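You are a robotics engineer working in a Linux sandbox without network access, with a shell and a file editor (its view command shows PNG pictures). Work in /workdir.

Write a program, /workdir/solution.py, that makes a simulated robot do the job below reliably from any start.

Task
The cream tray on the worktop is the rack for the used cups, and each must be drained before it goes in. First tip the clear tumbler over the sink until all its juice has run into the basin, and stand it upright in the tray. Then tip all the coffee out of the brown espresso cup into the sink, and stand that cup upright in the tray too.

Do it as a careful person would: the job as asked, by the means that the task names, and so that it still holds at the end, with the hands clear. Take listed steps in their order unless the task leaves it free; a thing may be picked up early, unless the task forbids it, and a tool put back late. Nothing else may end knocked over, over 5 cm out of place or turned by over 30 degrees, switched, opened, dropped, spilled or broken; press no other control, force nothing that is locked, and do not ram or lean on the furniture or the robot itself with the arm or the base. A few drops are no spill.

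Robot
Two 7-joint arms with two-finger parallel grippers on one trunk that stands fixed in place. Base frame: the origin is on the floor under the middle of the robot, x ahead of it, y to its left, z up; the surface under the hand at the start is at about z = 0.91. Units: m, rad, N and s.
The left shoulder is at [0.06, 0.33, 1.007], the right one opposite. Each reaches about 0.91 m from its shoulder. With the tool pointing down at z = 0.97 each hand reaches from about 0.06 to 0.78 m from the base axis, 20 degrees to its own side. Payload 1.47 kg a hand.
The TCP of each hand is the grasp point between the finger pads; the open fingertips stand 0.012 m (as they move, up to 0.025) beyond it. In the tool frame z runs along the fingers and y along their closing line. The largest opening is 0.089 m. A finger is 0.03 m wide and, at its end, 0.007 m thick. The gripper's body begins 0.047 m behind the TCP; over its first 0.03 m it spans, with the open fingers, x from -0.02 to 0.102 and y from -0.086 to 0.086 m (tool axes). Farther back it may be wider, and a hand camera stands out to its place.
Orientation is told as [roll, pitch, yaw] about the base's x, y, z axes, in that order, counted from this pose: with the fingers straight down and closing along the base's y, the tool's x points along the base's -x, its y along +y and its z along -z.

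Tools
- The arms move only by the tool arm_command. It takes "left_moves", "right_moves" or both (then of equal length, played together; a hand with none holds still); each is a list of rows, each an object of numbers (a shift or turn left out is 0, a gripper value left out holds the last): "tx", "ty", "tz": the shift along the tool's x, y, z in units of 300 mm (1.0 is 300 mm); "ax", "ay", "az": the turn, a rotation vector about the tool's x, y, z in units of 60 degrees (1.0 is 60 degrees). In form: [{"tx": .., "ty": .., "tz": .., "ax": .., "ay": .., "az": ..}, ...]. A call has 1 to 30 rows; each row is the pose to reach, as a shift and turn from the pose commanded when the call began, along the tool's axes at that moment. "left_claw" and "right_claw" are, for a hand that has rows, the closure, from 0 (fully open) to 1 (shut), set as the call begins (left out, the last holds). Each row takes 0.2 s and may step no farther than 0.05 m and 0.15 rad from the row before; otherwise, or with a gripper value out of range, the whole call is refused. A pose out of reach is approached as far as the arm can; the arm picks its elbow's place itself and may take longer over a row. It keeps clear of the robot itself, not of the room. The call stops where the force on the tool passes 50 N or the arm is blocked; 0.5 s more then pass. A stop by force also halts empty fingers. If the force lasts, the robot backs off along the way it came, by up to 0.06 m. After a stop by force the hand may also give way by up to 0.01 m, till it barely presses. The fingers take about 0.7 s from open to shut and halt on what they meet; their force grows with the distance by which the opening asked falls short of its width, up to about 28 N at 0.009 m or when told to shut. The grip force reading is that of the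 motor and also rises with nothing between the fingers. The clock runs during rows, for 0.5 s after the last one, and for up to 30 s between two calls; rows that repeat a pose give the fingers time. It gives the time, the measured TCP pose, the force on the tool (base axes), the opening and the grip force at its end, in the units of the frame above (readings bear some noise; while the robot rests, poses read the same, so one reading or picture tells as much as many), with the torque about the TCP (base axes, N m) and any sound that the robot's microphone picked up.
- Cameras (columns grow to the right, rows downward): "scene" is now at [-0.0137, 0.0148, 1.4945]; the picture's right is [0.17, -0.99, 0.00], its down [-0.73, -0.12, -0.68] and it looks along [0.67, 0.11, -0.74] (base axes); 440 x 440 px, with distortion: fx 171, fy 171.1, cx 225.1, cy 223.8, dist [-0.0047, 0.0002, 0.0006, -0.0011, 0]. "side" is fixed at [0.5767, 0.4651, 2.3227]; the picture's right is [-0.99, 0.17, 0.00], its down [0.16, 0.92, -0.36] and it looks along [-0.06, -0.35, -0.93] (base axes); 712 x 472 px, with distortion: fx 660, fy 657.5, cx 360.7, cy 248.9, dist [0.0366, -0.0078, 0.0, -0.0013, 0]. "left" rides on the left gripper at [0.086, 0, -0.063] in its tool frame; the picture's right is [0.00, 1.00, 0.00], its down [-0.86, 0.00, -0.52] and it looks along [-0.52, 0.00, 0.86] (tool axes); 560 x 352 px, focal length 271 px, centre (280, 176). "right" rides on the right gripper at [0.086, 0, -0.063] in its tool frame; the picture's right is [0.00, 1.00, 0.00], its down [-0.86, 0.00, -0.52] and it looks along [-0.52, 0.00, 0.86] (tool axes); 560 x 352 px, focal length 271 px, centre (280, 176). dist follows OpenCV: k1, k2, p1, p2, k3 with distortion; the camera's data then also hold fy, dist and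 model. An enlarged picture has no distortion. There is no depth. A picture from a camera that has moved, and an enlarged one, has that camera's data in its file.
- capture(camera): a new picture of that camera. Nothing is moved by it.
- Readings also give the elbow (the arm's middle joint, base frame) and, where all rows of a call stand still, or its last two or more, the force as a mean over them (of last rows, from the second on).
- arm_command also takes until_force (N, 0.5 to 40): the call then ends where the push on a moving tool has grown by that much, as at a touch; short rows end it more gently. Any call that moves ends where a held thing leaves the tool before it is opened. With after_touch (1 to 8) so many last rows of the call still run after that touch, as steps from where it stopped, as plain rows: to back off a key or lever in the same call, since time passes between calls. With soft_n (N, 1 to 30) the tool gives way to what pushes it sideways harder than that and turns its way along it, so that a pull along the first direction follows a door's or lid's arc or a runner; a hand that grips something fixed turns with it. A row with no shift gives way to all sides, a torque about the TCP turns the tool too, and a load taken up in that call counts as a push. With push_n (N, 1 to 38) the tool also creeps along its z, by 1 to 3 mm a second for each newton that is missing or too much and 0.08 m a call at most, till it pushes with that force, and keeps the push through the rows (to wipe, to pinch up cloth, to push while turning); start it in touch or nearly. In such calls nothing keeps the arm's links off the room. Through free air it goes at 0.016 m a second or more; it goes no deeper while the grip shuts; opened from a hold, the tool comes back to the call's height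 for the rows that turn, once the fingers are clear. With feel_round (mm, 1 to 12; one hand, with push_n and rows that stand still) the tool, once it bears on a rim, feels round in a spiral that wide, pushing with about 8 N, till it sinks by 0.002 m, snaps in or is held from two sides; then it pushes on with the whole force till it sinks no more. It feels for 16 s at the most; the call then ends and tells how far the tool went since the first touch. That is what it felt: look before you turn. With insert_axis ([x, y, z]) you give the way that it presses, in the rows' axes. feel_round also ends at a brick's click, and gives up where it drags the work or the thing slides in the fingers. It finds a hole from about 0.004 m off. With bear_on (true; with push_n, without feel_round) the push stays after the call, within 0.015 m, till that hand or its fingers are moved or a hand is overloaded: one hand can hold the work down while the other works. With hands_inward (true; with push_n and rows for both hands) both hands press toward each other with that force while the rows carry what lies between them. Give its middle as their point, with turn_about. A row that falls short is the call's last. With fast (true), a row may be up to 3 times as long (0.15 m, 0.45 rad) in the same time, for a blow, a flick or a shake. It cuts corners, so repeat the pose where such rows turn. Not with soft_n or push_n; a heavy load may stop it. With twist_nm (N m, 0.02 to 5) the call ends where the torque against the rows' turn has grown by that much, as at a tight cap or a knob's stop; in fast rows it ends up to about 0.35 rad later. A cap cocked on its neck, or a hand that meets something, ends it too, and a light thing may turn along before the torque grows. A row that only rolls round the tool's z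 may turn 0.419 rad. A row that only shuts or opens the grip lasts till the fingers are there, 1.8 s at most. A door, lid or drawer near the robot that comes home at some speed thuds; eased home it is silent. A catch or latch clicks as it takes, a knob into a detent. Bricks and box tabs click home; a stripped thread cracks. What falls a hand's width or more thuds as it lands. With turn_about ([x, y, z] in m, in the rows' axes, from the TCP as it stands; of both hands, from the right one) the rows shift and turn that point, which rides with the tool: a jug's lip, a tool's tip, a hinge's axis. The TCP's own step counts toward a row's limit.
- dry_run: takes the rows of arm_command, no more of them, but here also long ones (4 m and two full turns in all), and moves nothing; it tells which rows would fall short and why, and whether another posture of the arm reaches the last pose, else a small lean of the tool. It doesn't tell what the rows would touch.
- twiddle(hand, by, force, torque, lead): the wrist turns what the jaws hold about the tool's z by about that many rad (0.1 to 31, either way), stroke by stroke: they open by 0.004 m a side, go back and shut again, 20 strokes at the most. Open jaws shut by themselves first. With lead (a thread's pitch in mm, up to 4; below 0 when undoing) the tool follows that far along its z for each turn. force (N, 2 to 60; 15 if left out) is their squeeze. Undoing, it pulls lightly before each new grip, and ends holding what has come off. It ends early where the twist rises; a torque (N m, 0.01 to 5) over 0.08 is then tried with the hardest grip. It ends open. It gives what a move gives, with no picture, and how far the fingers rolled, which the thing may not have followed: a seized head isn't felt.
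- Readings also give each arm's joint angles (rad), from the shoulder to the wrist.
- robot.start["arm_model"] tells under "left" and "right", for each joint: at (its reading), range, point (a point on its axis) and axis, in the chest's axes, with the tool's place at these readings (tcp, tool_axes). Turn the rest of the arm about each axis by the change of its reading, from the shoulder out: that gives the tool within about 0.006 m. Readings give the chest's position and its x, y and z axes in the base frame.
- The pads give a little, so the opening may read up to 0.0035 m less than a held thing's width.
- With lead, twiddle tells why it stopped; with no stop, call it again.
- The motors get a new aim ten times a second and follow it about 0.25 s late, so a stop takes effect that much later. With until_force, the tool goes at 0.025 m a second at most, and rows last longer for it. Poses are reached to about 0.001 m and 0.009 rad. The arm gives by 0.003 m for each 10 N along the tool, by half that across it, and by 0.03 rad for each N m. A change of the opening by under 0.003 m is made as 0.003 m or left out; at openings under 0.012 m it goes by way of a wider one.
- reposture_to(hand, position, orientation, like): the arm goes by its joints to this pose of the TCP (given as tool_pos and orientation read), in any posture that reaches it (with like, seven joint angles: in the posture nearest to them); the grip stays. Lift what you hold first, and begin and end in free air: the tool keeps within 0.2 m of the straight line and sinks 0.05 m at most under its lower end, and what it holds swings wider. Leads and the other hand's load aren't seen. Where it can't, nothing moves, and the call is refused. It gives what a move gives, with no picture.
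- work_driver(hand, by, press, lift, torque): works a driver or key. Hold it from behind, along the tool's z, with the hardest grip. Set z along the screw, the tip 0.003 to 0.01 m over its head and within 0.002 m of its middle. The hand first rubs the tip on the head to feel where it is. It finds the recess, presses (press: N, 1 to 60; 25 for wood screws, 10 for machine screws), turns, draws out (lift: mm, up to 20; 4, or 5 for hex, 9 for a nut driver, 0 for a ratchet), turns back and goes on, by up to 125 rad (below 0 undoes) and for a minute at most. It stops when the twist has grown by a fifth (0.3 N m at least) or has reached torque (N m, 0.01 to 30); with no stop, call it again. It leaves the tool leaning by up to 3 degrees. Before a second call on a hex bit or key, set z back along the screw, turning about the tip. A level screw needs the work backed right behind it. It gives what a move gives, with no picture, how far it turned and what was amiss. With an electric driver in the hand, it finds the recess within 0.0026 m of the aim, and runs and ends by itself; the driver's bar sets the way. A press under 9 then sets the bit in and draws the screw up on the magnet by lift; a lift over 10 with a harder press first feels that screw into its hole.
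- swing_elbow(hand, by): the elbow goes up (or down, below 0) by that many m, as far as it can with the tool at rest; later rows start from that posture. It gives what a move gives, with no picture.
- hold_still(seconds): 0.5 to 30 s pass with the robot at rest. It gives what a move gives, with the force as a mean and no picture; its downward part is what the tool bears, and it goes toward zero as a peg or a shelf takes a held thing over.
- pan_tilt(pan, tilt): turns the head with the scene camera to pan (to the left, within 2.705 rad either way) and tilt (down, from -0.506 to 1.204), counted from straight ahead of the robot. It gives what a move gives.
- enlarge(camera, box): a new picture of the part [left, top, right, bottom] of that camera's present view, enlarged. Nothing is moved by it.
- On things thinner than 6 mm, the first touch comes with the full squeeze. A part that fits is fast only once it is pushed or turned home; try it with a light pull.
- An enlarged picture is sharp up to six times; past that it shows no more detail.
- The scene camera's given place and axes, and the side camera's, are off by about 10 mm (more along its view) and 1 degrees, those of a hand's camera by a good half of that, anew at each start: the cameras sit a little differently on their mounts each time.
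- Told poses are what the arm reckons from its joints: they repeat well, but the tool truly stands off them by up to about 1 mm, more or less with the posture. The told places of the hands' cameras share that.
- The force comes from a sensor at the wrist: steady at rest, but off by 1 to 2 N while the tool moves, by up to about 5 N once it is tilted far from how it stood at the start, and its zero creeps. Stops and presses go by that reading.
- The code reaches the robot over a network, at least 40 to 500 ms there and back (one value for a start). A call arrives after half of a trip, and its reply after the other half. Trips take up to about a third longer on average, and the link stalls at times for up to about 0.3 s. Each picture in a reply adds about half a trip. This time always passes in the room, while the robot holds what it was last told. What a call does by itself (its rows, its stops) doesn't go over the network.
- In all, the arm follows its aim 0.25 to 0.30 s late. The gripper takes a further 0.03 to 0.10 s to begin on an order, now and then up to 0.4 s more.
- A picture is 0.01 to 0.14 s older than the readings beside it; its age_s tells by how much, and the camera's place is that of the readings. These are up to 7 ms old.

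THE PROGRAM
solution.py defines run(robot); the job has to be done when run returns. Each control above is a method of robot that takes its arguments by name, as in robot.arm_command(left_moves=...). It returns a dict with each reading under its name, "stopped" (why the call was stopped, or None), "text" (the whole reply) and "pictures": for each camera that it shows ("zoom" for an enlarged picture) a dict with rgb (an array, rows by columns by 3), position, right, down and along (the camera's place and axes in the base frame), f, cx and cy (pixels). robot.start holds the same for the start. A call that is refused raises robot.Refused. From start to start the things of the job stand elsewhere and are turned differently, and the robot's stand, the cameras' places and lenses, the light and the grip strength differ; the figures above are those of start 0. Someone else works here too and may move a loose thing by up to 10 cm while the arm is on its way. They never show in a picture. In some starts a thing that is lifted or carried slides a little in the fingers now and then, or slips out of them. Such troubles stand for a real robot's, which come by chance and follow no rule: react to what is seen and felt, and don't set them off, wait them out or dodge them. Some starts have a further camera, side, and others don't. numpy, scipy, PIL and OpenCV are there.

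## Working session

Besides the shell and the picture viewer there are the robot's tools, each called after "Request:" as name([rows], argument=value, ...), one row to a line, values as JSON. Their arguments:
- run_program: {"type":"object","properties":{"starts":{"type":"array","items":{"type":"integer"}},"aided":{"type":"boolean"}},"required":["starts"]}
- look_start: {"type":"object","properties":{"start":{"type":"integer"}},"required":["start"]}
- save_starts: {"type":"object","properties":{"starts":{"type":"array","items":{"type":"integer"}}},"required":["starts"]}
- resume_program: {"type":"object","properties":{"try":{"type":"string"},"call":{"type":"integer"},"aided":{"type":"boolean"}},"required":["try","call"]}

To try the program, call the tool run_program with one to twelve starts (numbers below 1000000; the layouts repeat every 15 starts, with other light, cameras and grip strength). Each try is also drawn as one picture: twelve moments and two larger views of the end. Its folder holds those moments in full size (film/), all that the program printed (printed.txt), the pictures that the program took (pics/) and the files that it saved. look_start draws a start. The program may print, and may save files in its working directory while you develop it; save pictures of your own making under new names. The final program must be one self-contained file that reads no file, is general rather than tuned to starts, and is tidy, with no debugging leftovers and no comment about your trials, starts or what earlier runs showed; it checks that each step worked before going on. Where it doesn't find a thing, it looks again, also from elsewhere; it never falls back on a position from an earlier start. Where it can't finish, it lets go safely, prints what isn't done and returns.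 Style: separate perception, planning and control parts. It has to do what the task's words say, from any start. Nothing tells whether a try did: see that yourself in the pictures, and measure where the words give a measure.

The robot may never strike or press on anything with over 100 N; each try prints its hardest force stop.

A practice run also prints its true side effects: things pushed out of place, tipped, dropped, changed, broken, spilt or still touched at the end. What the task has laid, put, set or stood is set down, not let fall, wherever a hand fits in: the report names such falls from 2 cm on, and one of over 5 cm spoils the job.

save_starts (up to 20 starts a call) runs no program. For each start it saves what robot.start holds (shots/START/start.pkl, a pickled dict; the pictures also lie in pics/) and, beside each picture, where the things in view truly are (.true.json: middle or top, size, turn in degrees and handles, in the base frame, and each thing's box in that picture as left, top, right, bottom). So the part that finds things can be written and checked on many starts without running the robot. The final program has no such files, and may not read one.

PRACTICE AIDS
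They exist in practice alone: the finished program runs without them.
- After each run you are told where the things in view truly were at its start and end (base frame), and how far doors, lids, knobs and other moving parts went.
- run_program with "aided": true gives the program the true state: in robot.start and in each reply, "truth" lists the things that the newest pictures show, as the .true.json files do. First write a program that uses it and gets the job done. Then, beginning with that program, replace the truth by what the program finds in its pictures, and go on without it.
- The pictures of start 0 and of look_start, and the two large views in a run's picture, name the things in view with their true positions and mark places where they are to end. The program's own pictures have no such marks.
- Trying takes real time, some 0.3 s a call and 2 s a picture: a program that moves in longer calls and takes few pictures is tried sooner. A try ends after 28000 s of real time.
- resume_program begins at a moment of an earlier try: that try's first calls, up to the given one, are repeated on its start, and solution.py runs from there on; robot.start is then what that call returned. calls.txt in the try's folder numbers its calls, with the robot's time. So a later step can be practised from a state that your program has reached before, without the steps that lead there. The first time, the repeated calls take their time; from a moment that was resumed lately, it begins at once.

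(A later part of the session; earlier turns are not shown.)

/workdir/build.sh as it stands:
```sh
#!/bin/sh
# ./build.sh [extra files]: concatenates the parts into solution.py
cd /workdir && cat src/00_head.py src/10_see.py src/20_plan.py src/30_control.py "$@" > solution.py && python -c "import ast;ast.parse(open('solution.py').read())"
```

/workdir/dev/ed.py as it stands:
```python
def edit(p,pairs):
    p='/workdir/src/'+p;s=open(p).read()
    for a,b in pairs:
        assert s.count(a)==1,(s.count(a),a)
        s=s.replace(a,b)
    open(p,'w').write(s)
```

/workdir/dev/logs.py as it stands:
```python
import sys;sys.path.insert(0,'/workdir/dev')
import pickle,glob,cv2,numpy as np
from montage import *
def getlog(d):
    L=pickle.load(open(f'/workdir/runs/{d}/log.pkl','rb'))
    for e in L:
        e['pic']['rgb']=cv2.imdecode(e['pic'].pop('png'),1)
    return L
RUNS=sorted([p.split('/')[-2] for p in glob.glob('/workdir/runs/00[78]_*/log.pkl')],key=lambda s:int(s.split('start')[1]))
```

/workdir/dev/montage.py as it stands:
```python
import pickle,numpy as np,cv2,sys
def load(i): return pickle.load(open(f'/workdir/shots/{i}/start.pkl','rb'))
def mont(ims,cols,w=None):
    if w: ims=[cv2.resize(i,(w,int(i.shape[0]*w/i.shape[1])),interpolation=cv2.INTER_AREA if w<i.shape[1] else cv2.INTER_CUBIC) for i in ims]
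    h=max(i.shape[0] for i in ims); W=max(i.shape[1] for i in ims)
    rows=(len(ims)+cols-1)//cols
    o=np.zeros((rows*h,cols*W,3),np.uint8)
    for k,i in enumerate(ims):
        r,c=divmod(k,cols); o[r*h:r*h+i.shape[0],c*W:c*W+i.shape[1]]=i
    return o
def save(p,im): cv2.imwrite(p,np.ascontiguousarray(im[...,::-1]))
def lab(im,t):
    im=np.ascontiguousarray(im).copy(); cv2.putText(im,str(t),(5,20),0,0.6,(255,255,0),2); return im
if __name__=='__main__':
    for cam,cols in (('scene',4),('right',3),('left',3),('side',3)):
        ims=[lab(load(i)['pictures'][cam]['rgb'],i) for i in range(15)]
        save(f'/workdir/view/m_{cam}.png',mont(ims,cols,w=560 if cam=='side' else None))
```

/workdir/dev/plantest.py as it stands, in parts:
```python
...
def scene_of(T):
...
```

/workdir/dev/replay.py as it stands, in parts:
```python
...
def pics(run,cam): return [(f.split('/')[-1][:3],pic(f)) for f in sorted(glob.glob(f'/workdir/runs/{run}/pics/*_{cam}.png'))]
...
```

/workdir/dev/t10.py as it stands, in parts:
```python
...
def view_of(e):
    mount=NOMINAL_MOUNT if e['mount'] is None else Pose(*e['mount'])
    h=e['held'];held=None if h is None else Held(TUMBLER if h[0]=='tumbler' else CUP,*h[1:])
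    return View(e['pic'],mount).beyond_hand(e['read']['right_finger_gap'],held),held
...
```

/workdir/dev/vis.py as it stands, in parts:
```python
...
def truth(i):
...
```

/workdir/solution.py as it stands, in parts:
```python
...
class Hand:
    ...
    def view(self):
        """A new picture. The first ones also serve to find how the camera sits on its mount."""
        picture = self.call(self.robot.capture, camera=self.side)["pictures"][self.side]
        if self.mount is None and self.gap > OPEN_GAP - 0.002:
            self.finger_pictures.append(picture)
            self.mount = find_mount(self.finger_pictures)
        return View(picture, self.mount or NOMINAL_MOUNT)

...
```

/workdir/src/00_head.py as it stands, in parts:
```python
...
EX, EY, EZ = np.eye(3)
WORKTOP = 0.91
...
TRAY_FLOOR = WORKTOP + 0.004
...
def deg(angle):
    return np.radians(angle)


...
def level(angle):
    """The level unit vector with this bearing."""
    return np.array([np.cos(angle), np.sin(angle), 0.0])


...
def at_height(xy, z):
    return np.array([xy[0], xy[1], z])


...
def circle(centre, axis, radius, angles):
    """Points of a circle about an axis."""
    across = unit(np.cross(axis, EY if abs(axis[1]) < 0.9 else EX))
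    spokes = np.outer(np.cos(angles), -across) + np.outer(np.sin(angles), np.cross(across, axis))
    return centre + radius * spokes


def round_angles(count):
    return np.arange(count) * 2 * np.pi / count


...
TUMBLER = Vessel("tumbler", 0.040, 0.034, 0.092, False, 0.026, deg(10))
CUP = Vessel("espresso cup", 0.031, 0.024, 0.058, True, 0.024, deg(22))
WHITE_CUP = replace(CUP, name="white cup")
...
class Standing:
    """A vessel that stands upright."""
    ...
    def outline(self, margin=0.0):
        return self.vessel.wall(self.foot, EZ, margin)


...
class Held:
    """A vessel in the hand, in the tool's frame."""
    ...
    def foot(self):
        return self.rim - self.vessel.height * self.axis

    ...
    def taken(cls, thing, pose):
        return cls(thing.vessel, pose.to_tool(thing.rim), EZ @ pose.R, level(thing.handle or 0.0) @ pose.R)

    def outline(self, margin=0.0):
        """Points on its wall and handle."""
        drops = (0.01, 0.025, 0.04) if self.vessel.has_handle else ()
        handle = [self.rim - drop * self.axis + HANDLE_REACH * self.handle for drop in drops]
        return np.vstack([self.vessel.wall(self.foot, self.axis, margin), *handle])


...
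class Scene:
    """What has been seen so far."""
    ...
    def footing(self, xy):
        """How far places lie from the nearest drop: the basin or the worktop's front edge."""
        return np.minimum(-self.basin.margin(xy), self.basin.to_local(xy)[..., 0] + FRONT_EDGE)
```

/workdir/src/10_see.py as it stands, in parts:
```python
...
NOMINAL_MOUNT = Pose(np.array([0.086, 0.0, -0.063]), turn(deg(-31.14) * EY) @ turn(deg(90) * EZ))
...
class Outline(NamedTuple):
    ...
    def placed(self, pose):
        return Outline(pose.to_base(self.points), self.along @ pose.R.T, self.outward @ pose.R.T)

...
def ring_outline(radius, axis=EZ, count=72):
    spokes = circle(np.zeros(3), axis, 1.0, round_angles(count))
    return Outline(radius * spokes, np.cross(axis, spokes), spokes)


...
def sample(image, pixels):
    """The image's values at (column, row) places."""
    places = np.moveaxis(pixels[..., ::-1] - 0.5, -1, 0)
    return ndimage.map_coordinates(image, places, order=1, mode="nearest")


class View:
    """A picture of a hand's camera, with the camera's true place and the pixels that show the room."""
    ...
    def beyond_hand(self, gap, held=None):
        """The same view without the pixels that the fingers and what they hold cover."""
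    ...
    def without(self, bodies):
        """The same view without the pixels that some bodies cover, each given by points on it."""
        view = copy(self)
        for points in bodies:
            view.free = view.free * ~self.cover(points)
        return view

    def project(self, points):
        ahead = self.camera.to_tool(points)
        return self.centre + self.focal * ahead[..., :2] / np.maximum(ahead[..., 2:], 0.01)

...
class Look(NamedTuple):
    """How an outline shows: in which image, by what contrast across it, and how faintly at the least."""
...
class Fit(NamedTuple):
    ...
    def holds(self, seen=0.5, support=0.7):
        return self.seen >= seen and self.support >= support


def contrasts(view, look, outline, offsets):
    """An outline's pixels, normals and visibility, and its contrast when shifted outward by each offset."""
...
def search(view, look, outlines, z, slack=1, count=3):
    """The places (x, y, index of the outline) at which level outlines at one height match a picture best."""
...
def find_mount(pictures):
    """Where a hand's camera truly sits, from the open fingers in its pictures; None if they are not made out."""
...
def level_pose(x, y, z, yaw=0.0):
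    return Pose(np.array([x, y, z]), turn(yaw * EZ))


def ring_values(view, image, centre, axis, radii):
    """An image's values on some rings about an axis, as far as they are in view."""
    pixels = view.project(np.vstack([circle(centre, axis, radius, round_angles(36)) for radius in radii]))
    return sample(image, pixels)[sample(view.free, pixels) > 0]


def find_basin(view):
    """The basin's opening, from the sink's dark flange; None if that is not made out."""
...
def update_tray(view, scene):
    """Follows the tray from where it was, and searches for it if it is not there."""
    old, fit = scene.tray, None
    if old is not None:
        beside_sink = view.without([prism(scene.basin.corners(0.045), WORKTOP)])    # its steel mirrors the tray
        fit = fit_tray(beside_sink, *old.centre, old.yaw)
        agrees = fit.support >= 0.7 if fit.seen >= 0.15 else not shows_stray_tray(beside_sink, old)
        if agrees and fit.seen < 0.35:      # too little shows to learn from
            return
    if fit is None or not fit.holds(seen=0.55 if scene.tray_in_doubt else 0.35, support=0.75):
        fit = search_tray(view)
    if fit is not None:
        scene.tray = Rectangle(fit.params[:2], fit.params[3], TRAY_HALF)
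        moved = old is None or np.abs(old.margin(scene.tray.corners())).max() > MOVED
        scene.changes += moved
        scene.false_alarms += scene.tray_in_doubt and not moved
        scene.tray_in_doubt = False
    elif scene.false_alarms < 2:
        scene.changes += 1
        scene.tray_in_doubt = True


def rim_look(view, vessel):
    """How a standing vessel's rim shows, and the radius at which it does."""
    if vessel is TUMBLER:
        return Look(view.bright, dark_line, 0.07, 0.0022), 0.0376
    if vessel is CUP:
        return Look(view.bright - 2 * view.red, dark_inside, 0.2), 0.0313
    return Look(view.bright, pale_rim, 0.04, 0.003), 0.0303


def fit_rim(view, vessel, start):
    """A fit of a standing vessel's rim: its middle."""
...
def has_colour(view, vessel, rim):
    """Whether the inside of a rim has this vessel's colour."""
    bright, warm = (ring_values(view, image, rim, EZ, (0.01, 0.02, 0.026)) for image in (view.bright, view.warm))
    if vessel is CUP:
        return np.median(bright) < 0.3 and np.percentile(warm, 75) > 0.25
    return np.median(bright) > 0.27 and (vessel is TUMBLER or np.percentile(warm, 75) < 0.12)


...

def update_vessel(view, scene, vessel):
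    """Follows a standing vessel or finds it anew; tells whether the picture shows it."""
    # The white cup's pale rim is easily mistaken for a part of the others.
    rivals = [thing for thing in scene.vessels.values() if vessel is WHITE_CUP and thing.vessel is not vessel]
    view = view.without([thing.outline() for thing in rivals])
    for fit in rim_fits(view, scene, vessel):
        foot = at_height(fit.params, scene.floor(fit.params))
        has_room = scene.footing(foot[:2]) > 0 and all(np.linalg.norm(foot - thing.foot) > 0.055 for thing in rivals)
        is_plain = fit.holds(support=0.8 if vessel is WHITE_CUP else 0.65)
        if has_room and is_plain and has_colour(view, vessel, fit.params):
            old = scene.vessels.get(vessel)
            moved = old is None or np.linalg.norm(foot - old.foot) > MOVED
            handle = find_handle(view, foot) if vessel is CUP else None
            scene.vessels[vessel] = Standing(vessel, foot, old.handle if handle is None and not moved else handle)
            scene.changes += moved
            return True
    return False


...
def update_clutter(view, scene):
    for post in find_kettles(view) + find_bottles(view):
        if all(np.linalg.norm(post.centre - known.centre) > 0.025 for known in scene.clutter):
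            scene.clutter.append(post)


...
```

View /workdir/view/sheet.png

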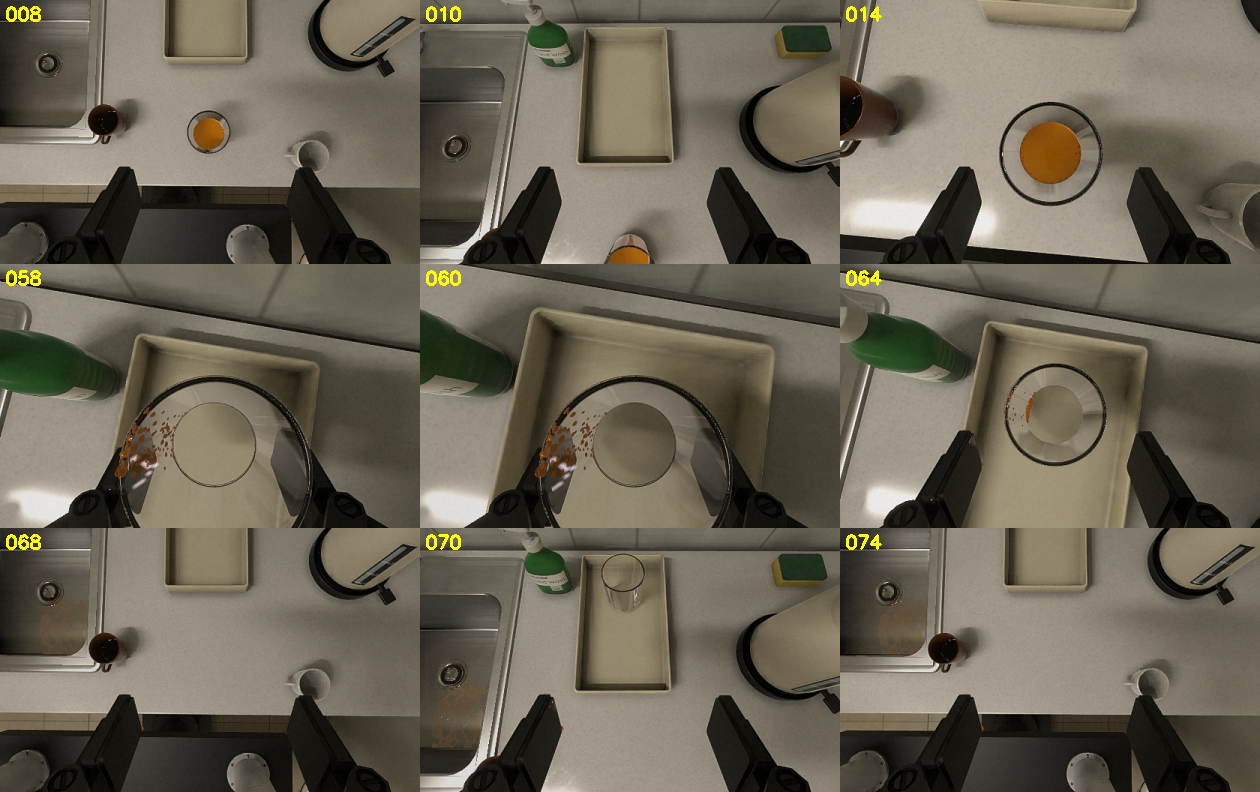

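```bash
cd /workdir/dev; cat > t22.py <<'E'
from replay import *
run='025_start987645'
L=pics(run,'left');R=pics(run,'right')
ml=find_mount([p for _,p in L]);sc=Scene(basin=find_basin(View(L[1][1],ml).beyond_hand(0.089)))
m=find_mount([p for _,p in R[:2]]);held=None
print(sc.basin)
for n,p in R[1:23]:
    v=View(p,m)
    if n=='018': held=Held.taken(sc.vessels.pop(TUMBLER),v.tool);continue
    if n=='064': sc.vessels[TUMBLER]=Standing(TUMBLER,np.array([.753,-.205,TRAY_FLOOR]));held=None
    v=v.beyond_hand(2*held.vessel.rim_radius-.002 if held else .089,held);c=sc.changes
    update_tray(v,sc)
    seen=[ve.name[:3] for ve in (TUMBLER,CUP,WHITE_CUP) if not(held and held.vessel is ve) and update_vessel(v,sc,ve)]
    if n in('008','010','068','070','074'): update_clutter(v,sc)
    if seen or sc.changes-c: print(n,sc.changes-c,sc.tray_in_doubt,seen,{k.name[:3]:(np.round(t.foot[:2],3).tolist(),t.handle and round(np.degrees(t.handle))) for k,t in sc.vessels.items()},[(np.round(p.centre,2).tolist(),p.radius) for p in sc.clutter])
import pickle;pickle.dump((m.p,m.R),open('/tmp/m.pkl','wb'))
E
python t22.py
```

```text
Rectangle(centre=array([0.58906021, 0.30333377]), yaw=np.float64(-0.0016127710525256785), half=array([0.185, 0.228]))
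008 3 True ['tum', 'esp'] {'tum': ([0.384, -0.215], None), 'esp': ([0.409, -0.005], 171)} [([0.62, -0.53], 0.09799999999999999)]
010 1 False [] {'tum': ([0.384, -0.215], None), 'esp': ([0.409, -0.005], 171)} [([0.62, -0.53], 0.09799999999999999), ([0.84, -0.03], 0.05), ([0.82, -0.6], 0.05), ([0.79, -0.05], 0.05)]
014 1 False ['tum', 'whi'] {'tum': ([0.383, -0.214], None), 'esp': ([0.409, -0.005], 171), 'whi': ([0.418, -0.074], None)} [([0.62, -0.53], 0.09799999999999999), ([0.84, -0.03], 0.05), ([0.82, -0.6], 0.05), ([0.79, -0.05], 0.05)]
021 0 False ['whi'] {'esp': ([0.409, -0.005], 171), 'whi': ([0.42, -0.075], None)} [([0.62, -0.53], 0.09799999999999999), ([0.84, -0.03], 0.05), ([0.82, -0.6], 0.05), ([0.79, -0.05], 0.05)]
064 0 False ['tum'] {'esp': ([0.409, -0.005], 171), 'whi': ([0.42, -0.075], None), 'tum': ([0.754, -0.206], None)} [([0.62, -0.53], 0.09799999999999999), ([0.84, -0.03], 0.05), ([0.82, -0.6], 0.05), ([0.79, -0.05], 0.05)]
068 0 False ['esp'] {'esp': ([0.409, -0.005], 168), 'whi': ([0.42, -0.075], None), 'tum': ([0.754, -0.206], None)} [([0.62, -0.53], 0.09799999999999999), ([0.84, -0.03], 0.05), ([0.82, -0.6], 0.05), ([0.79, -0.05], 0.05)]
070 0 False ['tum'] {'esp': ([0.409, -0.005], 168), 'whi': ([0.42, -0.075], None), 'tum': ([0.747, -0.207], None)} [([0.62, -0.53], 0.09799999999999999), ([0.84, -0.03], 0.05), ([0.82, -0.6], 0.05), ([0.79, -0.05], 0.05)]
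074 0 False ['esp'] {'esp': ([0.409, -0.005], 171), 'whi': ([0.42, -0.075], None), 'tum': ([0.747, -0.207], None)} [([0.62, -0.53], 0.09799999999999999), ([0.84, -0.03], 0.05), ([0.82, -0.6], 0.05), ([0.79, -0.05], 0.05)]
```

```bash
cd /workdir/dev; cat >> t22.py <<'E'
print('phantom')
for n,p in R[1:23]:
    if n in('008','010','014','021','068','074'):
        v=View(p,m).beyond_hand(.089).without([Standing(CUP,np.array([.409,-.005,.91])).outline()])
        for nm,xy in (('ghost',(.419,-.075)),('real',(.339,-.421))):
            f=fit_rim(v,WHITE_CUP,at_height(xy,WORKTOP+.058));print(n,nm,round(f.seen,2),round(f.support,2),end=' | ')
        print()
E
python t22.py | sed -n '/phantom/,$p'; cat > t23.py <<'E'
from t10 import *
import pickle
rows=[]
for d in sorted((p.split('/')[-2] for pat in sys.argv[2:] for p in glob.glob(f'/workdir/runs/{pat}/log.pkl'))):
    L=getlog(d);sc0=scene_of(truth(int(d.split('start')[1])%15));W=[e['truth']['white'] for e in L if 'white' in e['truth']]
    if not W: continue
    w=at_height(np.array(W[0]['centre'][:2])-[0,.01],WORKTOP);rng=np.random.default_rng(0)
    for i,e in enumerate(L):
        if e['cam']!='right' or e['mount'] is None: continue
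        v,h=view_of(e);riv=[]
        for ve,n in ((TUMBLER,'tumbler'),(CUP,'cup')):
            t=([x['truth'][n] for x in L[:i+1] if n in x['truth']] or [None])[-1]
            if t and not(h and h.vessel is ve): riv.append(Standing(ve,at_height(np.array(t['centre'][:2])-(ve is CUP)*0.01*level(deg(t['yaw']))[:2],WORKTOP)))
        v=v.without([t.outline() for t in riv])
        f=fit_rim(v,WHITE_CUP,w+.058*EZ)
        if f.seen>0.3: rows.append(('real',d,i,f.seen,f.support,np.linalg.norm(v.camera.p-w),has_colour(v,WHITE_CUP,f.params)))
        look,radius=rim_look(v,WHITE_CUP)
        for pl in search(v,look,[ring_outline(radius,count=48)],WORKTOP+.058,count=4):
            f=fit_rim(v,WHITE_CUP,at_height(pl,WORKTOP+.058));foot=at_height(f.params,WORKTOP)
            if np.linalg.norm(foot-w)>0.02 and f.seen>=.5 and sc0.footing(foot[:2])>0 and all(np.linalg.norm(foot-t.foot)>.055 for t in riv):
                rows.append(('ghost',d,i,f.seen,f.support,np.linalg.norm(v.camera.p-foot),has_colour(v,WHITE_CUP,f.params)))
pickle.dump(rows,open(sys.argv[1],'wb'))
E
time (python t23.py /tmp/a.pkl "016*" "017*" & python t23.py /tmp/b.pkl "020*" "015*"; wait); python - <<'E'
import pickle,numpy as np
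r=pickle.load(open('/tmp/a.pkl','rb'))+pickle.load(open('/tmp/b.pkl','rb'))
for k in('real','ghost'):
    A=np.array([x[3:] for x in r if x[0]==k],float)
    for lo,hi in((.5,.7),(.7,.85),(.85,.95),(.95,1.01)):
        B=A[(A[:,0]>=lo)&(A[:,0]<hi)&((A[:,3]>0)|(k=='real'))]
        if len(B): print(k,lo,len(B),np.round(np.percentile(B[:,1],[0,2,10,50,90,98,100]),2),'col',round(B[:,3].mean(),2))
E
```

```text
phantom
008 ghost 0.88 0.37 | 008 real 0.69 0.98 | 
010 ghost 0.24 0.35 | 010 real 0.0 0.0 | 
014 ghost 0.71 1.0 | 014 real 0.18 1.0 | 
021 ghost 0.6 0.91 | 021 real 0.0 0.0 | 
068 ghost 0.86 0.6 | 068 real 0.71 0.98 | 
074 ghost 0.85 0.59 | 074 real 0.69 0.98 | 
real 0.5 8 [1. 1. 1. 1. 1. 1. 1.] col 1.0
real 0.7 5 [1. 1. 1. 1. 1. 1. 1.] col 1.0
real 0.85 1 [1. 1. 1. 1. 1. 1. 1.] col 1.0
real 0.95 63 [0.39 0.55 0.94 1.   1.   1.   1.  ] col 1.0
ghost 0.5 377 [0.13 0.24 0.38 0.6  0.8  0.95 1.  ] col 1.0
ghost 0.7 556 [0.09 0.19 0.3  0.44 0.65 0.83 0.98] col 1.0
ghost 0.85 420 [0.09 0.2  0.27 0.4  0.55 0.61 0.69] col 1.0
ghost 0.95 1442 [0.08 0.24 0.31 0.46 0.64 0.72 0.78] col 1.0
real	1m39.044s
user	2m41.798s
sys	0m0.827s
```

```bash
cd /workdir/dev; cat > t24.py <<'E'
from t10 import *
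import pickle
rows=[]
def feats(v,rim):
    ring=ring_outline(0.0303).placed(level_pose(*rim))
    _,_,seen,c=contrasts(v,Look(v.bright,lambda i,o,u:o-i,0,0.003),ring,np.zeros(1));c=c[seen,0]
    on=np.median(ring_values(v,v.bright,rim,EZ,(0.0303,)))
    return (np.median(c),on,*[np.median(ring_values(v,v.bright,rim,EZ,r)) for r in ((0.01,0.02,0.026),)])
for d in sorted((p.split('/')[-2] for pat in sys.argv[2:] for p in glob.glob(f'/workdir/runs/{pat}/log.pkl'))):
    L=getlog(d);sc0=scene_of(truth(int(d.split('start')[1])%15));W=[e['truth']['white'] for e in L if 'white' in e['truth']]
    if not W: continue
    w=at_height(np.array(W[0]['centre'][:2])-[0,.01],WORKTOP)
    for i,e in enumerate(L):
        if e['cam']!='right' or e['mount'] is None: continue
        v,h=view_of(e);riv=[]
        for ve,n in ((TUMBLER,'tumbler'),(CUP,'cup')):
            t=([x['truth'][n] for x in L[:i+1] if n in x['truth']] or [None])[-1]
            if t and not(h and h.vessel is ve): riv.append(Standing(ve,at_height(np.array(t['centre'][:2])-(ve is CUP)*0.01*level(deg(t['yaw']))[:2],WORKTOP)))
        v=v.without([t.outline() for t in riv])
        f=fit_rim(v,WHITE_CUP,w+.058*EZ)
        if f.seen>0.4: rows.append(('real',d,i,f.seen,f.support,*feats(v,f.params)))
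        look,radius=rim_look(v,WHITE_CUP)
        for pl in search(v,look,[ring_outline(radius,count=48)],WORKTOP+.058,count=4):
            f=fit_rim(v,WHITE_CUP,at_height(pl,WORKTOP+.058));foot=at_height(f.params,WORKTOP)
            if f.support>.65 and np.linalg.norm(foot-w)>0.02 and f.seen>=.5 and sc0.footing(foot[:2])>0 and all(np.linalg.norm(foot-t.foot)>.055 for t in riv) and has_colour(v,WHITE_CUP,f.params):
                rows.append(('ghost',d,i,f.seen,f.support,*feats(v,f.params)))
pickle.dump(rows,open(sys.argv[1],'wb'))
E
(python t24.py /tmp/a.pkl "016*" "017*" "013*" & python t24.py /tmp/b.pkl "020*" "015*" "014*" "019*"; wait); python - <<'E'
import pickle,numpy as np
r=pickle.load(open('/tmp/a.pkl','rb'))+pickle.load(open('/tmp/b.pkl','rb'))
for k in('real','ghost'):
    A=np.array([x[3:] for x in r if x[0]==k and x[4]>=.8],float);print(k,len(A))
    for n,c in(('contrast',A[:,2]),('on',A[:,3]),('inside',A[:,4]),('ratio',A[:,4]/A[:,3])): print('  ',n,np.round(np.percentile(c,[0,2,10,50,90,98,100]),2))
print([(x[1],x[2],round(x[3],2),round(x[4],2)) for x in r if x[0]=='real' and x[4]<.8])
E
```

```text
real 154
   contrast [0.05 0.06 0.08 0.15 0.51 0.59 0.63]
   on [0.64 0.66 0.8  1.01 1.13 1.15 1.17]
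   inside [0.3  0.32 0.35 0.54 0.64 0.67 0.71]
   ratio [0.29 0.3  0.37 0.54 0.62 0.81 0.82]
ghost 93
   contrast [0.05 0.05 0.06 0.08 0.09 0.11 0.15]
   on [0.54 0.65 0.85 0.97 1.08 1.14 1.24]
   inside [0.49 0.51 0.55 0.61 0.72 0.83 0.89]
   ratio [0.53 0.54 0.58 0.64 0.79 0.91 0.93]
[('016_start25', 19, np.float64(1.0), np.float64(0.43)), ('016_start25', 36, np.float64(1.0), np.float64(0.39))]
```

```bash
cd /workdir/dev; sed -i "s/rows.append(('ghost',d,i,f.seen,f.support,\*feats(v,f.params)))/rows.append(('ghost',d,i,f.seen,f.support,*feats(v,f.params)))/" t24.py; python - <<'E'
from t10 import *
import pickle
r=pickle.load(open('/tmp/a.pkl','rb'))+pickle.load(open('/tmp/b.pkl','rb'))
G=[x for x in r if x[0]=='ghost' and x[4]>=.8];print(np.round(np.percentile([x[3] for x in G],[0,50,80,90,98,100]),2),np.round(np.percentile([x[3] for x in r if x[0]=='real'],[0,2,5,10,20,50]),2))
ims=[]
for x in G[::8]:
    e=getlog(x[1])[x[2]];v,h=view_of(e);im=v.rgb.copy()
    look,radius=rim_look(v,WHITE_CUP)
    for pl in search(v,look,[ring_outline(radius,count=48)],WORKTOP+.058,count=4):
        f=fit_rim(v,WHITE_CUP,at_height(pl,WORKTOP+.058))
        if f.support>=.8:
            for p in v.project(circle(f.params,EZ,.0303,round_angles(24))): cv2.circle(im,tuple(p.astype(int)),2,(255,0,0),-1)
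    ims.append(lab(cv2.resize(im,(350,220),interpolation=cv2.INTER_AREA),'%s %d %.2f'%(x[1][-2:],x[2],x[3])))
save('/workdir/view/sheet.png',mont(ims,4))
E
```

```text
[0.5  0.62 0.73 0.76 0.79 0.83] [0.4  0.4  0.43 0.47 0.51 1.  ]
```

View /workdir/view/sheet.png

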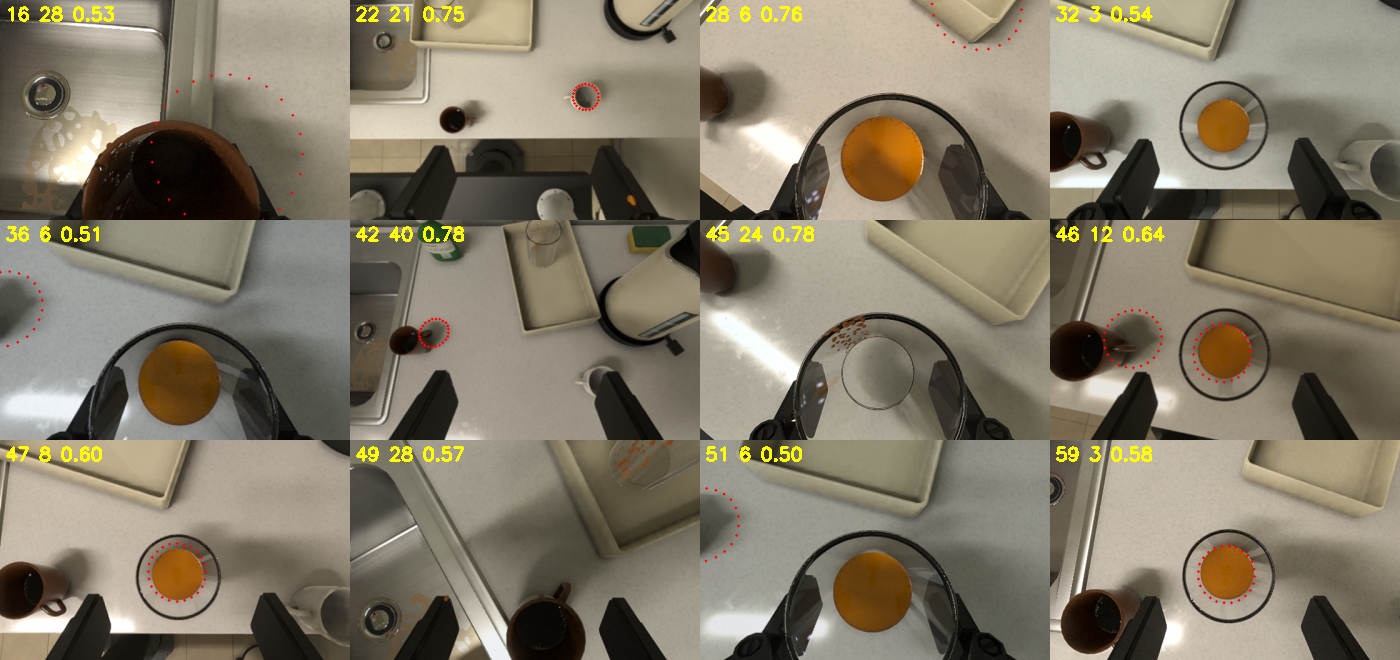

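```bash
cd /workdir/dev; cat > t25.py <<'E'
from t10 import *
import plantest,pickle
rows=[];orig=plantest.rim_look
for d in sorted((p.split('/')[-2] for pat in sys.argv[2:] for p in glob.glob(f'/workdir/runs/{pat}/log.pkl'))):
    L=getlog(d);sc0=scene_of(truth(int(d.split('start')[1])%15));W=[e['truth']['white'] for e in L if 'white' in e['truth']]
    if not W: continue
    w=at_height(np.array(W[0]['centre'][:2])-[0,.01],WORKTOP)
    for i,e in enumerate(L):
        if e['cam']!='right' or e['mount'] is None: continue
        if e['held'] is not None and i%2: continue
        v,h=view_of(e);riv=[]
        for ve,n in ((TUMBLER,'tumbler'),(CUP,'cup')):
            t=([x['truth'][n] for x in L[:i+1] if n in x['truth']] or [None])[-1]
            if t and not(h and h.vessel is ve): riv.append(Standing(ve,at_height(np.array(t['centre'][:2])-(ve is CUP)*0.01*level(deg(t['yaw']))[:2],WORKTOP)))
        v=v.without([t.outline() for t in riv])
        seen=(sample(v.free,v.project(circle(w+.058*EZ,EZ,.0303,round_angles(36))))>0).mean()
        for fa in (0.04,0.08,0.12):
            plantest.rim_look=lambda view,ve:(orig(view,ve)[0]._replace(faintest=fa),.0303)
            look,radius=plantest.rim_look(v,WHITE_CUP);real=ghost=0
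            for pl in search(v,look,[ring_outline(radius,count=48)],WORKTOP+.058,count=4):
                f=fit_rim(v,WHITE_CUP,at_height(pl,WORKTOP+.058));foot=at_height(f.params,WORKTOP)
                if f.seen>=.5 and sc0.footing(foot[:2])>0 and all(np.linalg.norm(foot-t.foot)>.055 for t in riv) and has_colour(v,WHITE_CUP,f.params):
                    if np.linalg.norm(foot-w)>0.02: ghost=max(ghost,f.support)
                    else: real=max(real,f.support)
            rows.append((fa,seen,real,ghost,v.camera.p[2]))
pickle.dump(rows,open(sys.argv[1],'wb'))
E
(python t25.py /tmp/a.pkl "016*" "017*" "013*" & python t25.py /tmp/b.pkl "020*" "015*" "014*" "019*"; wait); python - <<'E'
import pickle,numpy as np
A=np.array(pickle.load(open('/tmp/a.pkl','rb'))+pickle.load(open('/tmp/b.pkl','rb')))
for fa in(0.04,0.08,0.12):
    B=A[A[:,0]==fa];R=B[B[:,1]>.6]
    print(fa,'real',len(R),np.round(np.percentile(R[:,2],[0,2,5,10,25,50]),2),'ghost',len(B),np.round(np.percentile(B[:,3],[90,98,99.5,100]),2),[(t,int((R[:,2]<t).sum()),int((B[:,3]>=t).sum())) for t in(.5,.6,.7,.8)])
E
```

```text
0.04 real 119 [0.   0.64 0.71 0.94 0.97 1.  ] ghost 1091 [0.74 0.93 0.99 1.  ] [(0.5, 2, 699), (0.6, 2, 437), (0.7, 5, 175), (0.8, 7, 67)]
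0.08 real 119 [0.58 0.6  0.61 0.64 0.68 0.74] ghost 1091 [0.51 0.58 0.63 0.73] [(0.5, 0, 148), (0.6, 3, 10), (0.7, 42, 3), (0.8, 80, 0)]
0.12 real 119 [0.36 0.39 0.42 0.44 0.5  0.55] ghost 1091 [0.38 0.45 0.5  0.56] [(0.5, 25, 6), (0.6, 91, 0), (0.7, 107, 0), (0.8, 115, 0)]
```

```bash
cd /workdir/dev; sed -i 's/for fa in (0.04,0.08,0.12)/for fa in (0.055,0.065,0.075)/' t25.py; (python t25.py /tmp/a.pkl "016*" "017*" "013*" & python t25.py /tmp/b.pkl "020*" "015*" "014*" "019*"; wait); python - <<'E'
import pickle,numpy as np
A=np.array(pickle.load(open('/tmp/a.pkl','rb'))+pickle.load(open('/tmp/b.pkl','rb')))
for fa in(0.055,0.065,0.075):
    B=A[A[:,0]==fa];R=B[B[:,1]>.6]
    print(fa,'real',len(R),np.round(np.percentile(R[:,2],[0,2,5,10,25,50]),2),'ghost',len(B),np.round(np.percentile(B[:,3],[90,98,99.5,100]),2),[(t,int((R[:,2]<t).sum()),int((B[:,3]>=t).sum()),int((B[B[:,4]>1.25,3]>=t).sum())) for t in(.55,.6,.65,.7,.75)])
E
```

```text
0.055 real 119 [0.75 0.77 0.82 0.82 0.89 0.94] ghost 1091 [0.62 0.83 0.91 0.98] [(0.55, 0, 296, 130), (0.6, 0, 147, 44), (0.65, 0, 82, 13), (0.7, 0, 50, 1), (0.75, 0, 36, 0)]
0.065 real 119 [0.64 0.68 0.71 0.73 0.78 0.86] ghost 1091 [0.57 0.71 0.79 0.82] [(0.55, 0, 159, 67), (0.6, 0, 78, 17), (0.65, 1, 46, 1), (0.7, 5, 24, 0), (0.75, 15, 14, 0)]
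0.075 real 119 [0.6  0.61 0.64 0.67 0.69 0.76] ghost 1091 [0.53 0.61 0.66 0.73] [(0.55, 0, 80, 46), (0.6, 1, 25, 10), (0.65, 7, 7, 0), (0.7, 33, 3, 0), (0.75, 48, 0, 0)]
```

```bash
cd /workdir/dev; python - <<'E'
from ed import edit
edit('10_see.py',[('''    return Look(view.bright, pale_rim, 0.04, 0.003), 0.0303
''','''    return Look(view.bright, pale_rim, 0.055, 0.003), 0.0303
'''),
('''def update_vessel(view, scene, vessel):
''','''def is_overview(view):
    return view.camera.p[2] > WORKTOP + 0.33


def is_plain(view, vessel, fit):
    """Whether a fit of a rim can be trusted. From close by, a part of a round shadow looks like the white cup's."""
    if vessel is WHITE_CUP:
        return fit.holds(seen=0.5 if is_overview(view) else 0.85, support=0.72)
    return fit.holds(support=0.65)


def update_vessel(view, scene, vessel):
'''),
('''    view = view.without([thing.outline() for thing in rivals])
''','''    view, old = view.without([thing.outline() for thing in rivals]), scene.vessels.get(vessel)
'''),
('''        is_plain = fit.holds(support=0.8 if vessel is WHITE_CUP else 0.65)
        if has_room and is_plain and has_colour(view, vessel, fit.params):
            old = scene.vessels.get(vessel)
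''','''        if has_room and is_plain(view, vessel, fit) and has_colour(view, vessel, fit.params):
'''),
('''            scene.changes += moved
            return True
    return False
''','''            scene.changes += moved
            return True
    if vessel is WHITE_CUP and old is not None and is_overview(view) and fit_rim(view, vessel, old.rim).seen > 0.8:
        del scene.vessels[vessel]       # its place shows, and is empty
    return False
''')])
E
cd ..; ./build.sh; awk 'length>120{print FILENAME": "FNR": "length}' solution.py; cd dev; python t22.py | cut -c1-150 | head -9
cat > t26.py <<'E'
# white cup and vessels in the overview pictures of plain runs
from replay import *
from vis import truth
bad=0;n=0
for d in sorted(p for pat in sys.argv[1:] for p in glob.glob(f'/workdir/runs/{pat}')):
    run=d.split('/')[-1];T=truth(int(run.split('start')[1])%15);L=pics(run,'left');R=pics(run,'right')
    sc=Scene(basin=find_basin(View(L[-1][1],find_mount([p for _,p in L]) or NOMINAL_MOUNT).beyond_hand(0.089)))
    m=find_mount([p for _,p in R[:2]]) or find_mount([p for _,p in R[:3]]);E=[]
    W={0:(.339,-.411),1:(.47,-.438),2:(.357,-.411),3:(.345,-.361),4:(.37,-.442),5:(.42,-.454),6:(.42,-.464),7:(.42,-.36),8:(.47,-.353),9:(.486,-.361),10:(.463,-.461),11:(.42,-.429),12:(.502,-.361),13:(.396,-.361),14:(.475,-.411)}[int(run.split('start')[1])%15]
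    for k,(nm,p) in enumerate(R[1:]):
        v=View(p,m)
        if k>2 and not is_overview(v): continue
        v=v.beyond_hand(.089);update_tray(v,sc)
        for ve in (TUMBLER,CUP,WHITE_CUP): update_vessel(v,sc,ve)
        w=sc.vessels.get(WHITE_CUP);E.append(-1 if w is None else round(1e3*np.linalg.norm(w.foot[:2]-np.array(W)+[0,.01])))
    n+=1
    if min(E)<0 or max(E)>12: print(run,E,flush=True)
print(n,'runs')
E
(python t26.py "021*" "023*" "024*" & python t26.py "022*" "025*"; wait)
```

```text
Rectangle(centre=array([0.58906021, 0.30333377]), yaw=np.float64(-0.0016127710525256785), half=array([0.185, 0.228]))
008 3 True ['tum', 'esp'] {'tum': ([0.384, -0.215], None), 'esp': ([0.409, -0.005], 171)} [([0.62, -0.53], 0.09799999999999999)]
010 1 False [] {'tum': ([0.384, -0.215], None), 'esp': ([0.409, -0.005], 171)} [([0.62, -0.53], 0.09799999999999999), ([0.84, -0.03], 0.05), ([0.82, -
014 0 False ['tum'] {'tum': ([0.383, -0.214], None), 'esp': ([0.409, -0.005], 171)} [([0.62, -0.53], 0.09799999999999999), ([0.84, -0.03], 0.05), ([0.
064 0 False ['tum'] {'esp': ([0.409, -0.005], 171), 'tum': ([0.754, -0.206], None)} [([0.62, -0.53], 0.09799999999999999), ([0.84, -0.03], 0.05), ([0.
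068 1 False ['esp', 'whi'] {'esp': ([0.409, -0.005], 168), 'tum': ([0.754, -0.206], None), 'whi': ([0.34, -0.419], None)} [([0.62, -0.53], 0.097999999
070 0 False ['tum'] {'esp': ([0.409, -0.005], 168), 'tum': ([0.747, -0.207], None), 'whi': ([0.34, -0.419], None)} [([0.62, -0.53], 0.0979999999999999
074 0 False ['esp', 'whi'] {'esp': ([0.409, -0.005], 171), 'tum': ([0.747, -0.207], None), 'whi': ([0.339, -0.419], None)} [([0.62, -0.53], 0.09799999
phantom
021_start110 [-1, -1, -1, 6, 6, 6, 6]
025_start125 [5, 5, 5, -1, -1, 5, 5]
025_start250016 [4, 4, 4, -1, -1, 4, 4]
024_start7 [3, 3, 3, 3, 3, 3, 3, 16, 3, 3, 3, 3, 13, 3, 3, 3, 3, 3, 3, 3, 3]
18 runs
025_start987645 [-1, -1, -1, 2, 2, 2, 2, 2, 2, 2, 2, 2, 2, 2, 2, 2, 2, 2, 2, 2, 2, 2, 2, 2, 2, 2, 2, 2, 2]
24 runs
```

```bash
cd /workdir/dev; cat > t27.py <<'E'
from replay import *
from montage import *
ims=[]
for run,W,ks in (('021_start110',(.42,-.464),(0,)),('025_start125',(.42,-.464),(3,)),('025_start250016',(.42,-.439),(3,)),('025_start987645',(.339,-.421),(0,))):
    R=pics(run,'right');m=find_mount([p for _,p in R[:2]]) or find_mount([p for _,p in R[:3]])
    V=[View(p,m) for k,(nm,p) in enumerate(R[1:]) if k<=2 or is_overview(View(p,m))]
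    for k in ks:
        v=V[k].beyond_hand(.089);f=fit_rim(v,WHITE_CUP,at_height(W,WORKTOP+.058));print(run,'at true',round(f.seen,2),round(f.support,2),has_colour(v,WHITE_CUP,f.params))
        look,radius=rim_look(v,WHITE_CUP);im=v.rgb.copy()
        for pl in search(v,look,[ring_outline(radius,count=48)],WORKTOP+.058,count=8):
            f=fit_rim(v,WHITE_CUP,at_height(pl,WORKTOP+.058));print('    ',np.round(f.params[:2],3),round(f.seen,2),round(f.support,2),end=';')
        print();c=v.project(at_height(W,WORKTOP+.058)).astype(int);x,y=np.clip(c-60,0,[440,232])
        ims.append(lab(cv2.resize(im[y:y+120,x:x+120],(300,300),interpolation=cv2.INTER_CUBIC),run[9:]))
save('/workdir/view/sheet.png',mont(ims,4))
E
python t27.py
```

```text
021_start110 at true 1.0 0.72 True
     [ 0.416 -0.459] 1.0 0.71;     [ 0.489 -0.446] 1.0 0.68;     [ 0.587 -0.526] 1.0 0.54;     [ 0.567 -0.554] 1.0 0.42;     [0.56  0.124] 1.0 0.76;     [ 0.597 -0.543] 1.0 0.44;     [ 0.524 -0.022] 1.0 0.53;     [ 0.571 -0.492] 1.0 0.38;
025_start125 at true 1.0 0.68 True
     [ 0.419 -0.456] 1.0 0.68;     [ 0.524 -0.021] 1.0 0.51;     [ 0.602 -0.544] 1.0 0.47;     [ 0.589 -0.524] 1.0 0.46;     [0.55 0.1 ] 1.0 0.42;     [ 0.617 -0.561] 1.0 0.35;     [ 0.534 -0.074] 1.0 0.31;     [ 0.572 -0.492] 1.0 0.32;
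025_start250016 at true 1.0 0.71 True
     [ 0.422 -0.435] 1.0 0.69;     [0.552 0.138] 1.0 0.76;     [ 0.393 -0.056] 1.0 0.64;     [ 0.592 -0.479] 1.0 0.58;     [ 0.573 -0.453] 1.0 0.42;     [ 0.405 -0.098] 1.0 0.5;     [ 0.582 -0.437] 1.0 0.33;     [ 0.577 -0.517] 1.0 0.38;
025_start987645 at true 0.69 0.9 True
     [ 0.38  -0.215] 1.0 0.94;     [ 0.403 -0.008] 1.0 0.51;     [ 0.551 -0.549] 1.0 0.4;     [ 0.398 -0.032] 1.0 0.6;     [0.528 0.12 ] 1.0 0.67;     [ 0.427 -0.056] 1.0 0.65;     [ 0.403 -0.213] 1.0 0.42;     [ 0.536 -0.528] 1.0 0.42;
```

View /workdir/view/sheet.png

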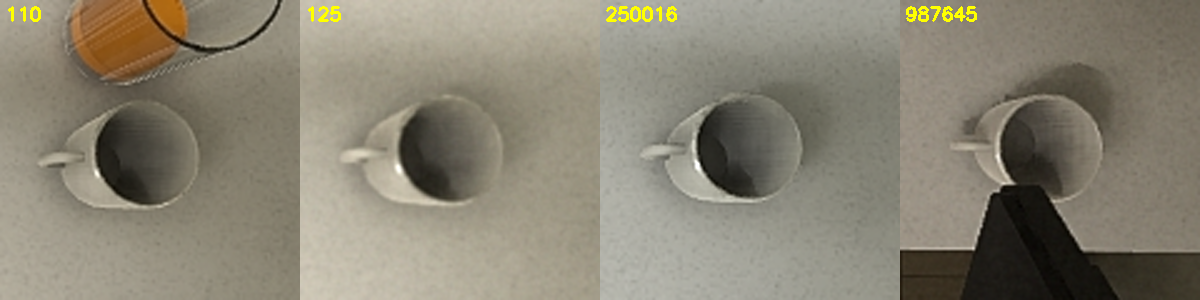

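```bash
cd /workdir/dev; cat > t28.py <<'E'
from t10 import *
import plantest,pickle,json
rows=[];orig=plantest.rim_look
plantest.rim_look=lambda view,ve:(orig(view,ve)[0]._replace(faintest=0.04),.0303) if ve is WHITE_CUP else orig(view,ve)
W={0:(.339,-.411),1:(.47,-.438),2:(.357,-.411),3:(.345,-.361),4:(.37,-.442),5:(.42,-.454),6:(.42,-.464),7:(.42,-.36),8:(.47,-.353),9:(.486,-.361),10:(.463,-.461),11:(.42,-.429),12:(.502,-.361),13:(.396,-.361),14:(.475,-.411)}
def pic(f):
    d=json.load(open(f[:-4]+'.json'));d['rgb']=cv2.imread(f)[...,::-1].copy();return d
def items(d):
    lay=int(d.split('start')[1])%15;sc0=scene_of(truth(lay))
    if os.path.exists(f'/workdir/runs/{d}/log.pkl'):
        L=getlog(d)
        for i,e in enumerate(L):
            if e['cam']!='right' or e['mount'] is None or (e['held'] is not None and i%2): continue
            v,h=view_of(e);riv=[]
            for ve,n in ((TUMBLER,'tumbler'),(CUP,'cup')):
                t=([x['truth'][n] for x in L[:i+1] if n in x['truth']] or [None])[-1]
                if t and not(h and h.vessel is ve): riv.append(Standing(ve,at_height(np.array(t['centre'][:2])-(ve is CUP)*0.01*level(deg(t['yaw']))[:2],WORKTOP)))
            yield v,riv,sc0,lay
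    else:
        R=[pic(f) for f in sorted(glob.glob(f'/workdir/runs/{d}/pics/*_right.png'))];m=find_mount(R[:2]) or find_mount(R[:3])
        for k,p in enumerate(R[1:30]):
            v=View(p,m)
            if k<=2 or is_overview(v): yield v.beyond_hand(.089),[sc0.vessels[CUP]]+[sc0.vessels[TUMBLER]]*(k<=2),sc0,lay
for d in sorted(p.split('/')[-1] for pat in sys.argv[2:] for p in glob.glob(f'/workdir/runs/{pat}')):
    for v,riv,sc0,lay in items(d):
        w=at_height(np.array(W[lay])-[0,.01],WORKTOP);v=v.without([t.outline() for t in riv])
        seen=(sample(v.free,v.project(circle(w+.058*EZ,EZ,.0303,round_angles(36))))>0).mean();C=[]
        look,radius=plantest.rim_look(v,WHITE_CUP)
        for r,pl in enumerate(search(v,look._replace(faintest=0.08),[ring_outline(radius,count=48)],WORKTOP+.058,count=4)):
            f=fit_rim(v,WHITE_CUP,at_height(pl,WORKTOP+.058));foot=at_height(f.params,WORKTOP)
            if f.seen>=.5 and sc0.footing(foot[:2])>0 and all(np.linalg.norm(foot-t.foot)>.055 for t in riv) and has_colour(v,WHITE_CUP,f.params):
                _,_,sn,c=contrasts(v,Look(v.bright,lambda i,o,u:o-i,0,0.003),ring_outline(.0303).placed(level_pose(*f.params)),np.array([-1.,0,1]))
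                C.append((np.linalg.norm(foot-w)<.02,f.support,(c[sn].max(1)>.2).mean(),f.seen))
        rows.append((d,seen,is_overview(v),C))
pickle.dump(rows,open(sys.argv[1],'wb'))
E
(python t28.py /tmp/a.pkl "016*" "017*" "013*" "021*" "025*" & python t28.py /tmp/b.pkl "020*" "015*" "014*" "019*" "022*" "024*"; wait); python - <<'E'
import pickle,numpy as np
r=pickle.load(open('/tmp/a.pkl','rb'))+pickle.load(open('/tmp/b.pkl','rb'))
V=[x for x in r if x[1]>.6];print(len(r),len(V),'not among candidates',[(x[0],round(x[1],2)) for x in V if not any(c[0] for c in x[3])])
R=np.array([c[1:] for x in V for c in x[3] if c[0]]);G=np.array([c[1:] for x in r for c in x[3] if not c[0]])
print('real',np.round(np.percentile(R,[0,1,5,50],axis=0).T,2))
for s in(.7,.75,.8):
    print(s,[(t,int(((R[:,0]<s)|(R[:,1]<t)).sum()),int(((G[:,0]>=s)&(G[:,1]>=t)).sum())) for t in(0,.15,.2,.25,.3)])
E
```

```text
Traceback (most recent call last):
  File "/workdir/dev/t28.py", line 25, in <module>
    for v,riv,sc0,lay in items(d):
                         ~~~~~^^^
  File "/workdir/dev/t28.py", line 20, in items
    R=[pic(f) for f in sorted(glob.glob(f'/workdir/runs/{d}/pics/*_right.png'))];m=find_mount(R[:2]) or find_mount(R[:3])
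                                                                                   ~~~~~~~~~~^^^^^^^
  File "<string>", line 492, in find_mount
IndexError: list index out of range
Traceback (most recent call last):
  File "/workdir/dev/t28.py", line 25, in <module>
    for v,riv,sc0,lay in items(d):
                         ~~~~~^^^
  File "/workdir/dev/t28.py", line 22, in items
    v=View(p,m)
  File "<string>", line 326, in __init__
  File "<string>", line 114, in then
AttributeError: 'NoneType' object has no attribute 'p'
Traceback (most recent call last):
  File "<stdin>", line 3, in <module>
TypeError: 'numpy.float64' object is not iterable
```

```bash
cd /workdir/dev; for d in ../runs/01[3-9]* ../runs/02*; do [ -f $d/log.pkl ] || echo -n "$(basename $d):$(ls $d/pics 2>/dev/null| grep -c right.png) "; done | cut -c1-400; echo; python - <<'E'
from replay import *
for d in sorted(glob.glob('/workdir/runs/02[1-5]*')):
    R=pics(d.split('/')[-1],'right')[:4];ok=[find_mount([p for _,p in R[:k]]) is not None for k in (2,3,4)]
    if not ok[0]: print(d,ok)
E
```

```text
013_start24:0 014_start24:12 015_start24:13 021_start100:50 021_start101:38 021_start102:40 021_start103:50 021_start104:39 021_start105:38 021_start106:41 021_start107:45 021_start108:45 021_start109:46 021_start110:42 021_start111:39 022_start112:37 022_start113:39 022_start114:39 022_start115:38 022_start116:38 022_start117:40 022_start118:43 022_start119:39 022_start120:38 022_start121:42 022_
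```

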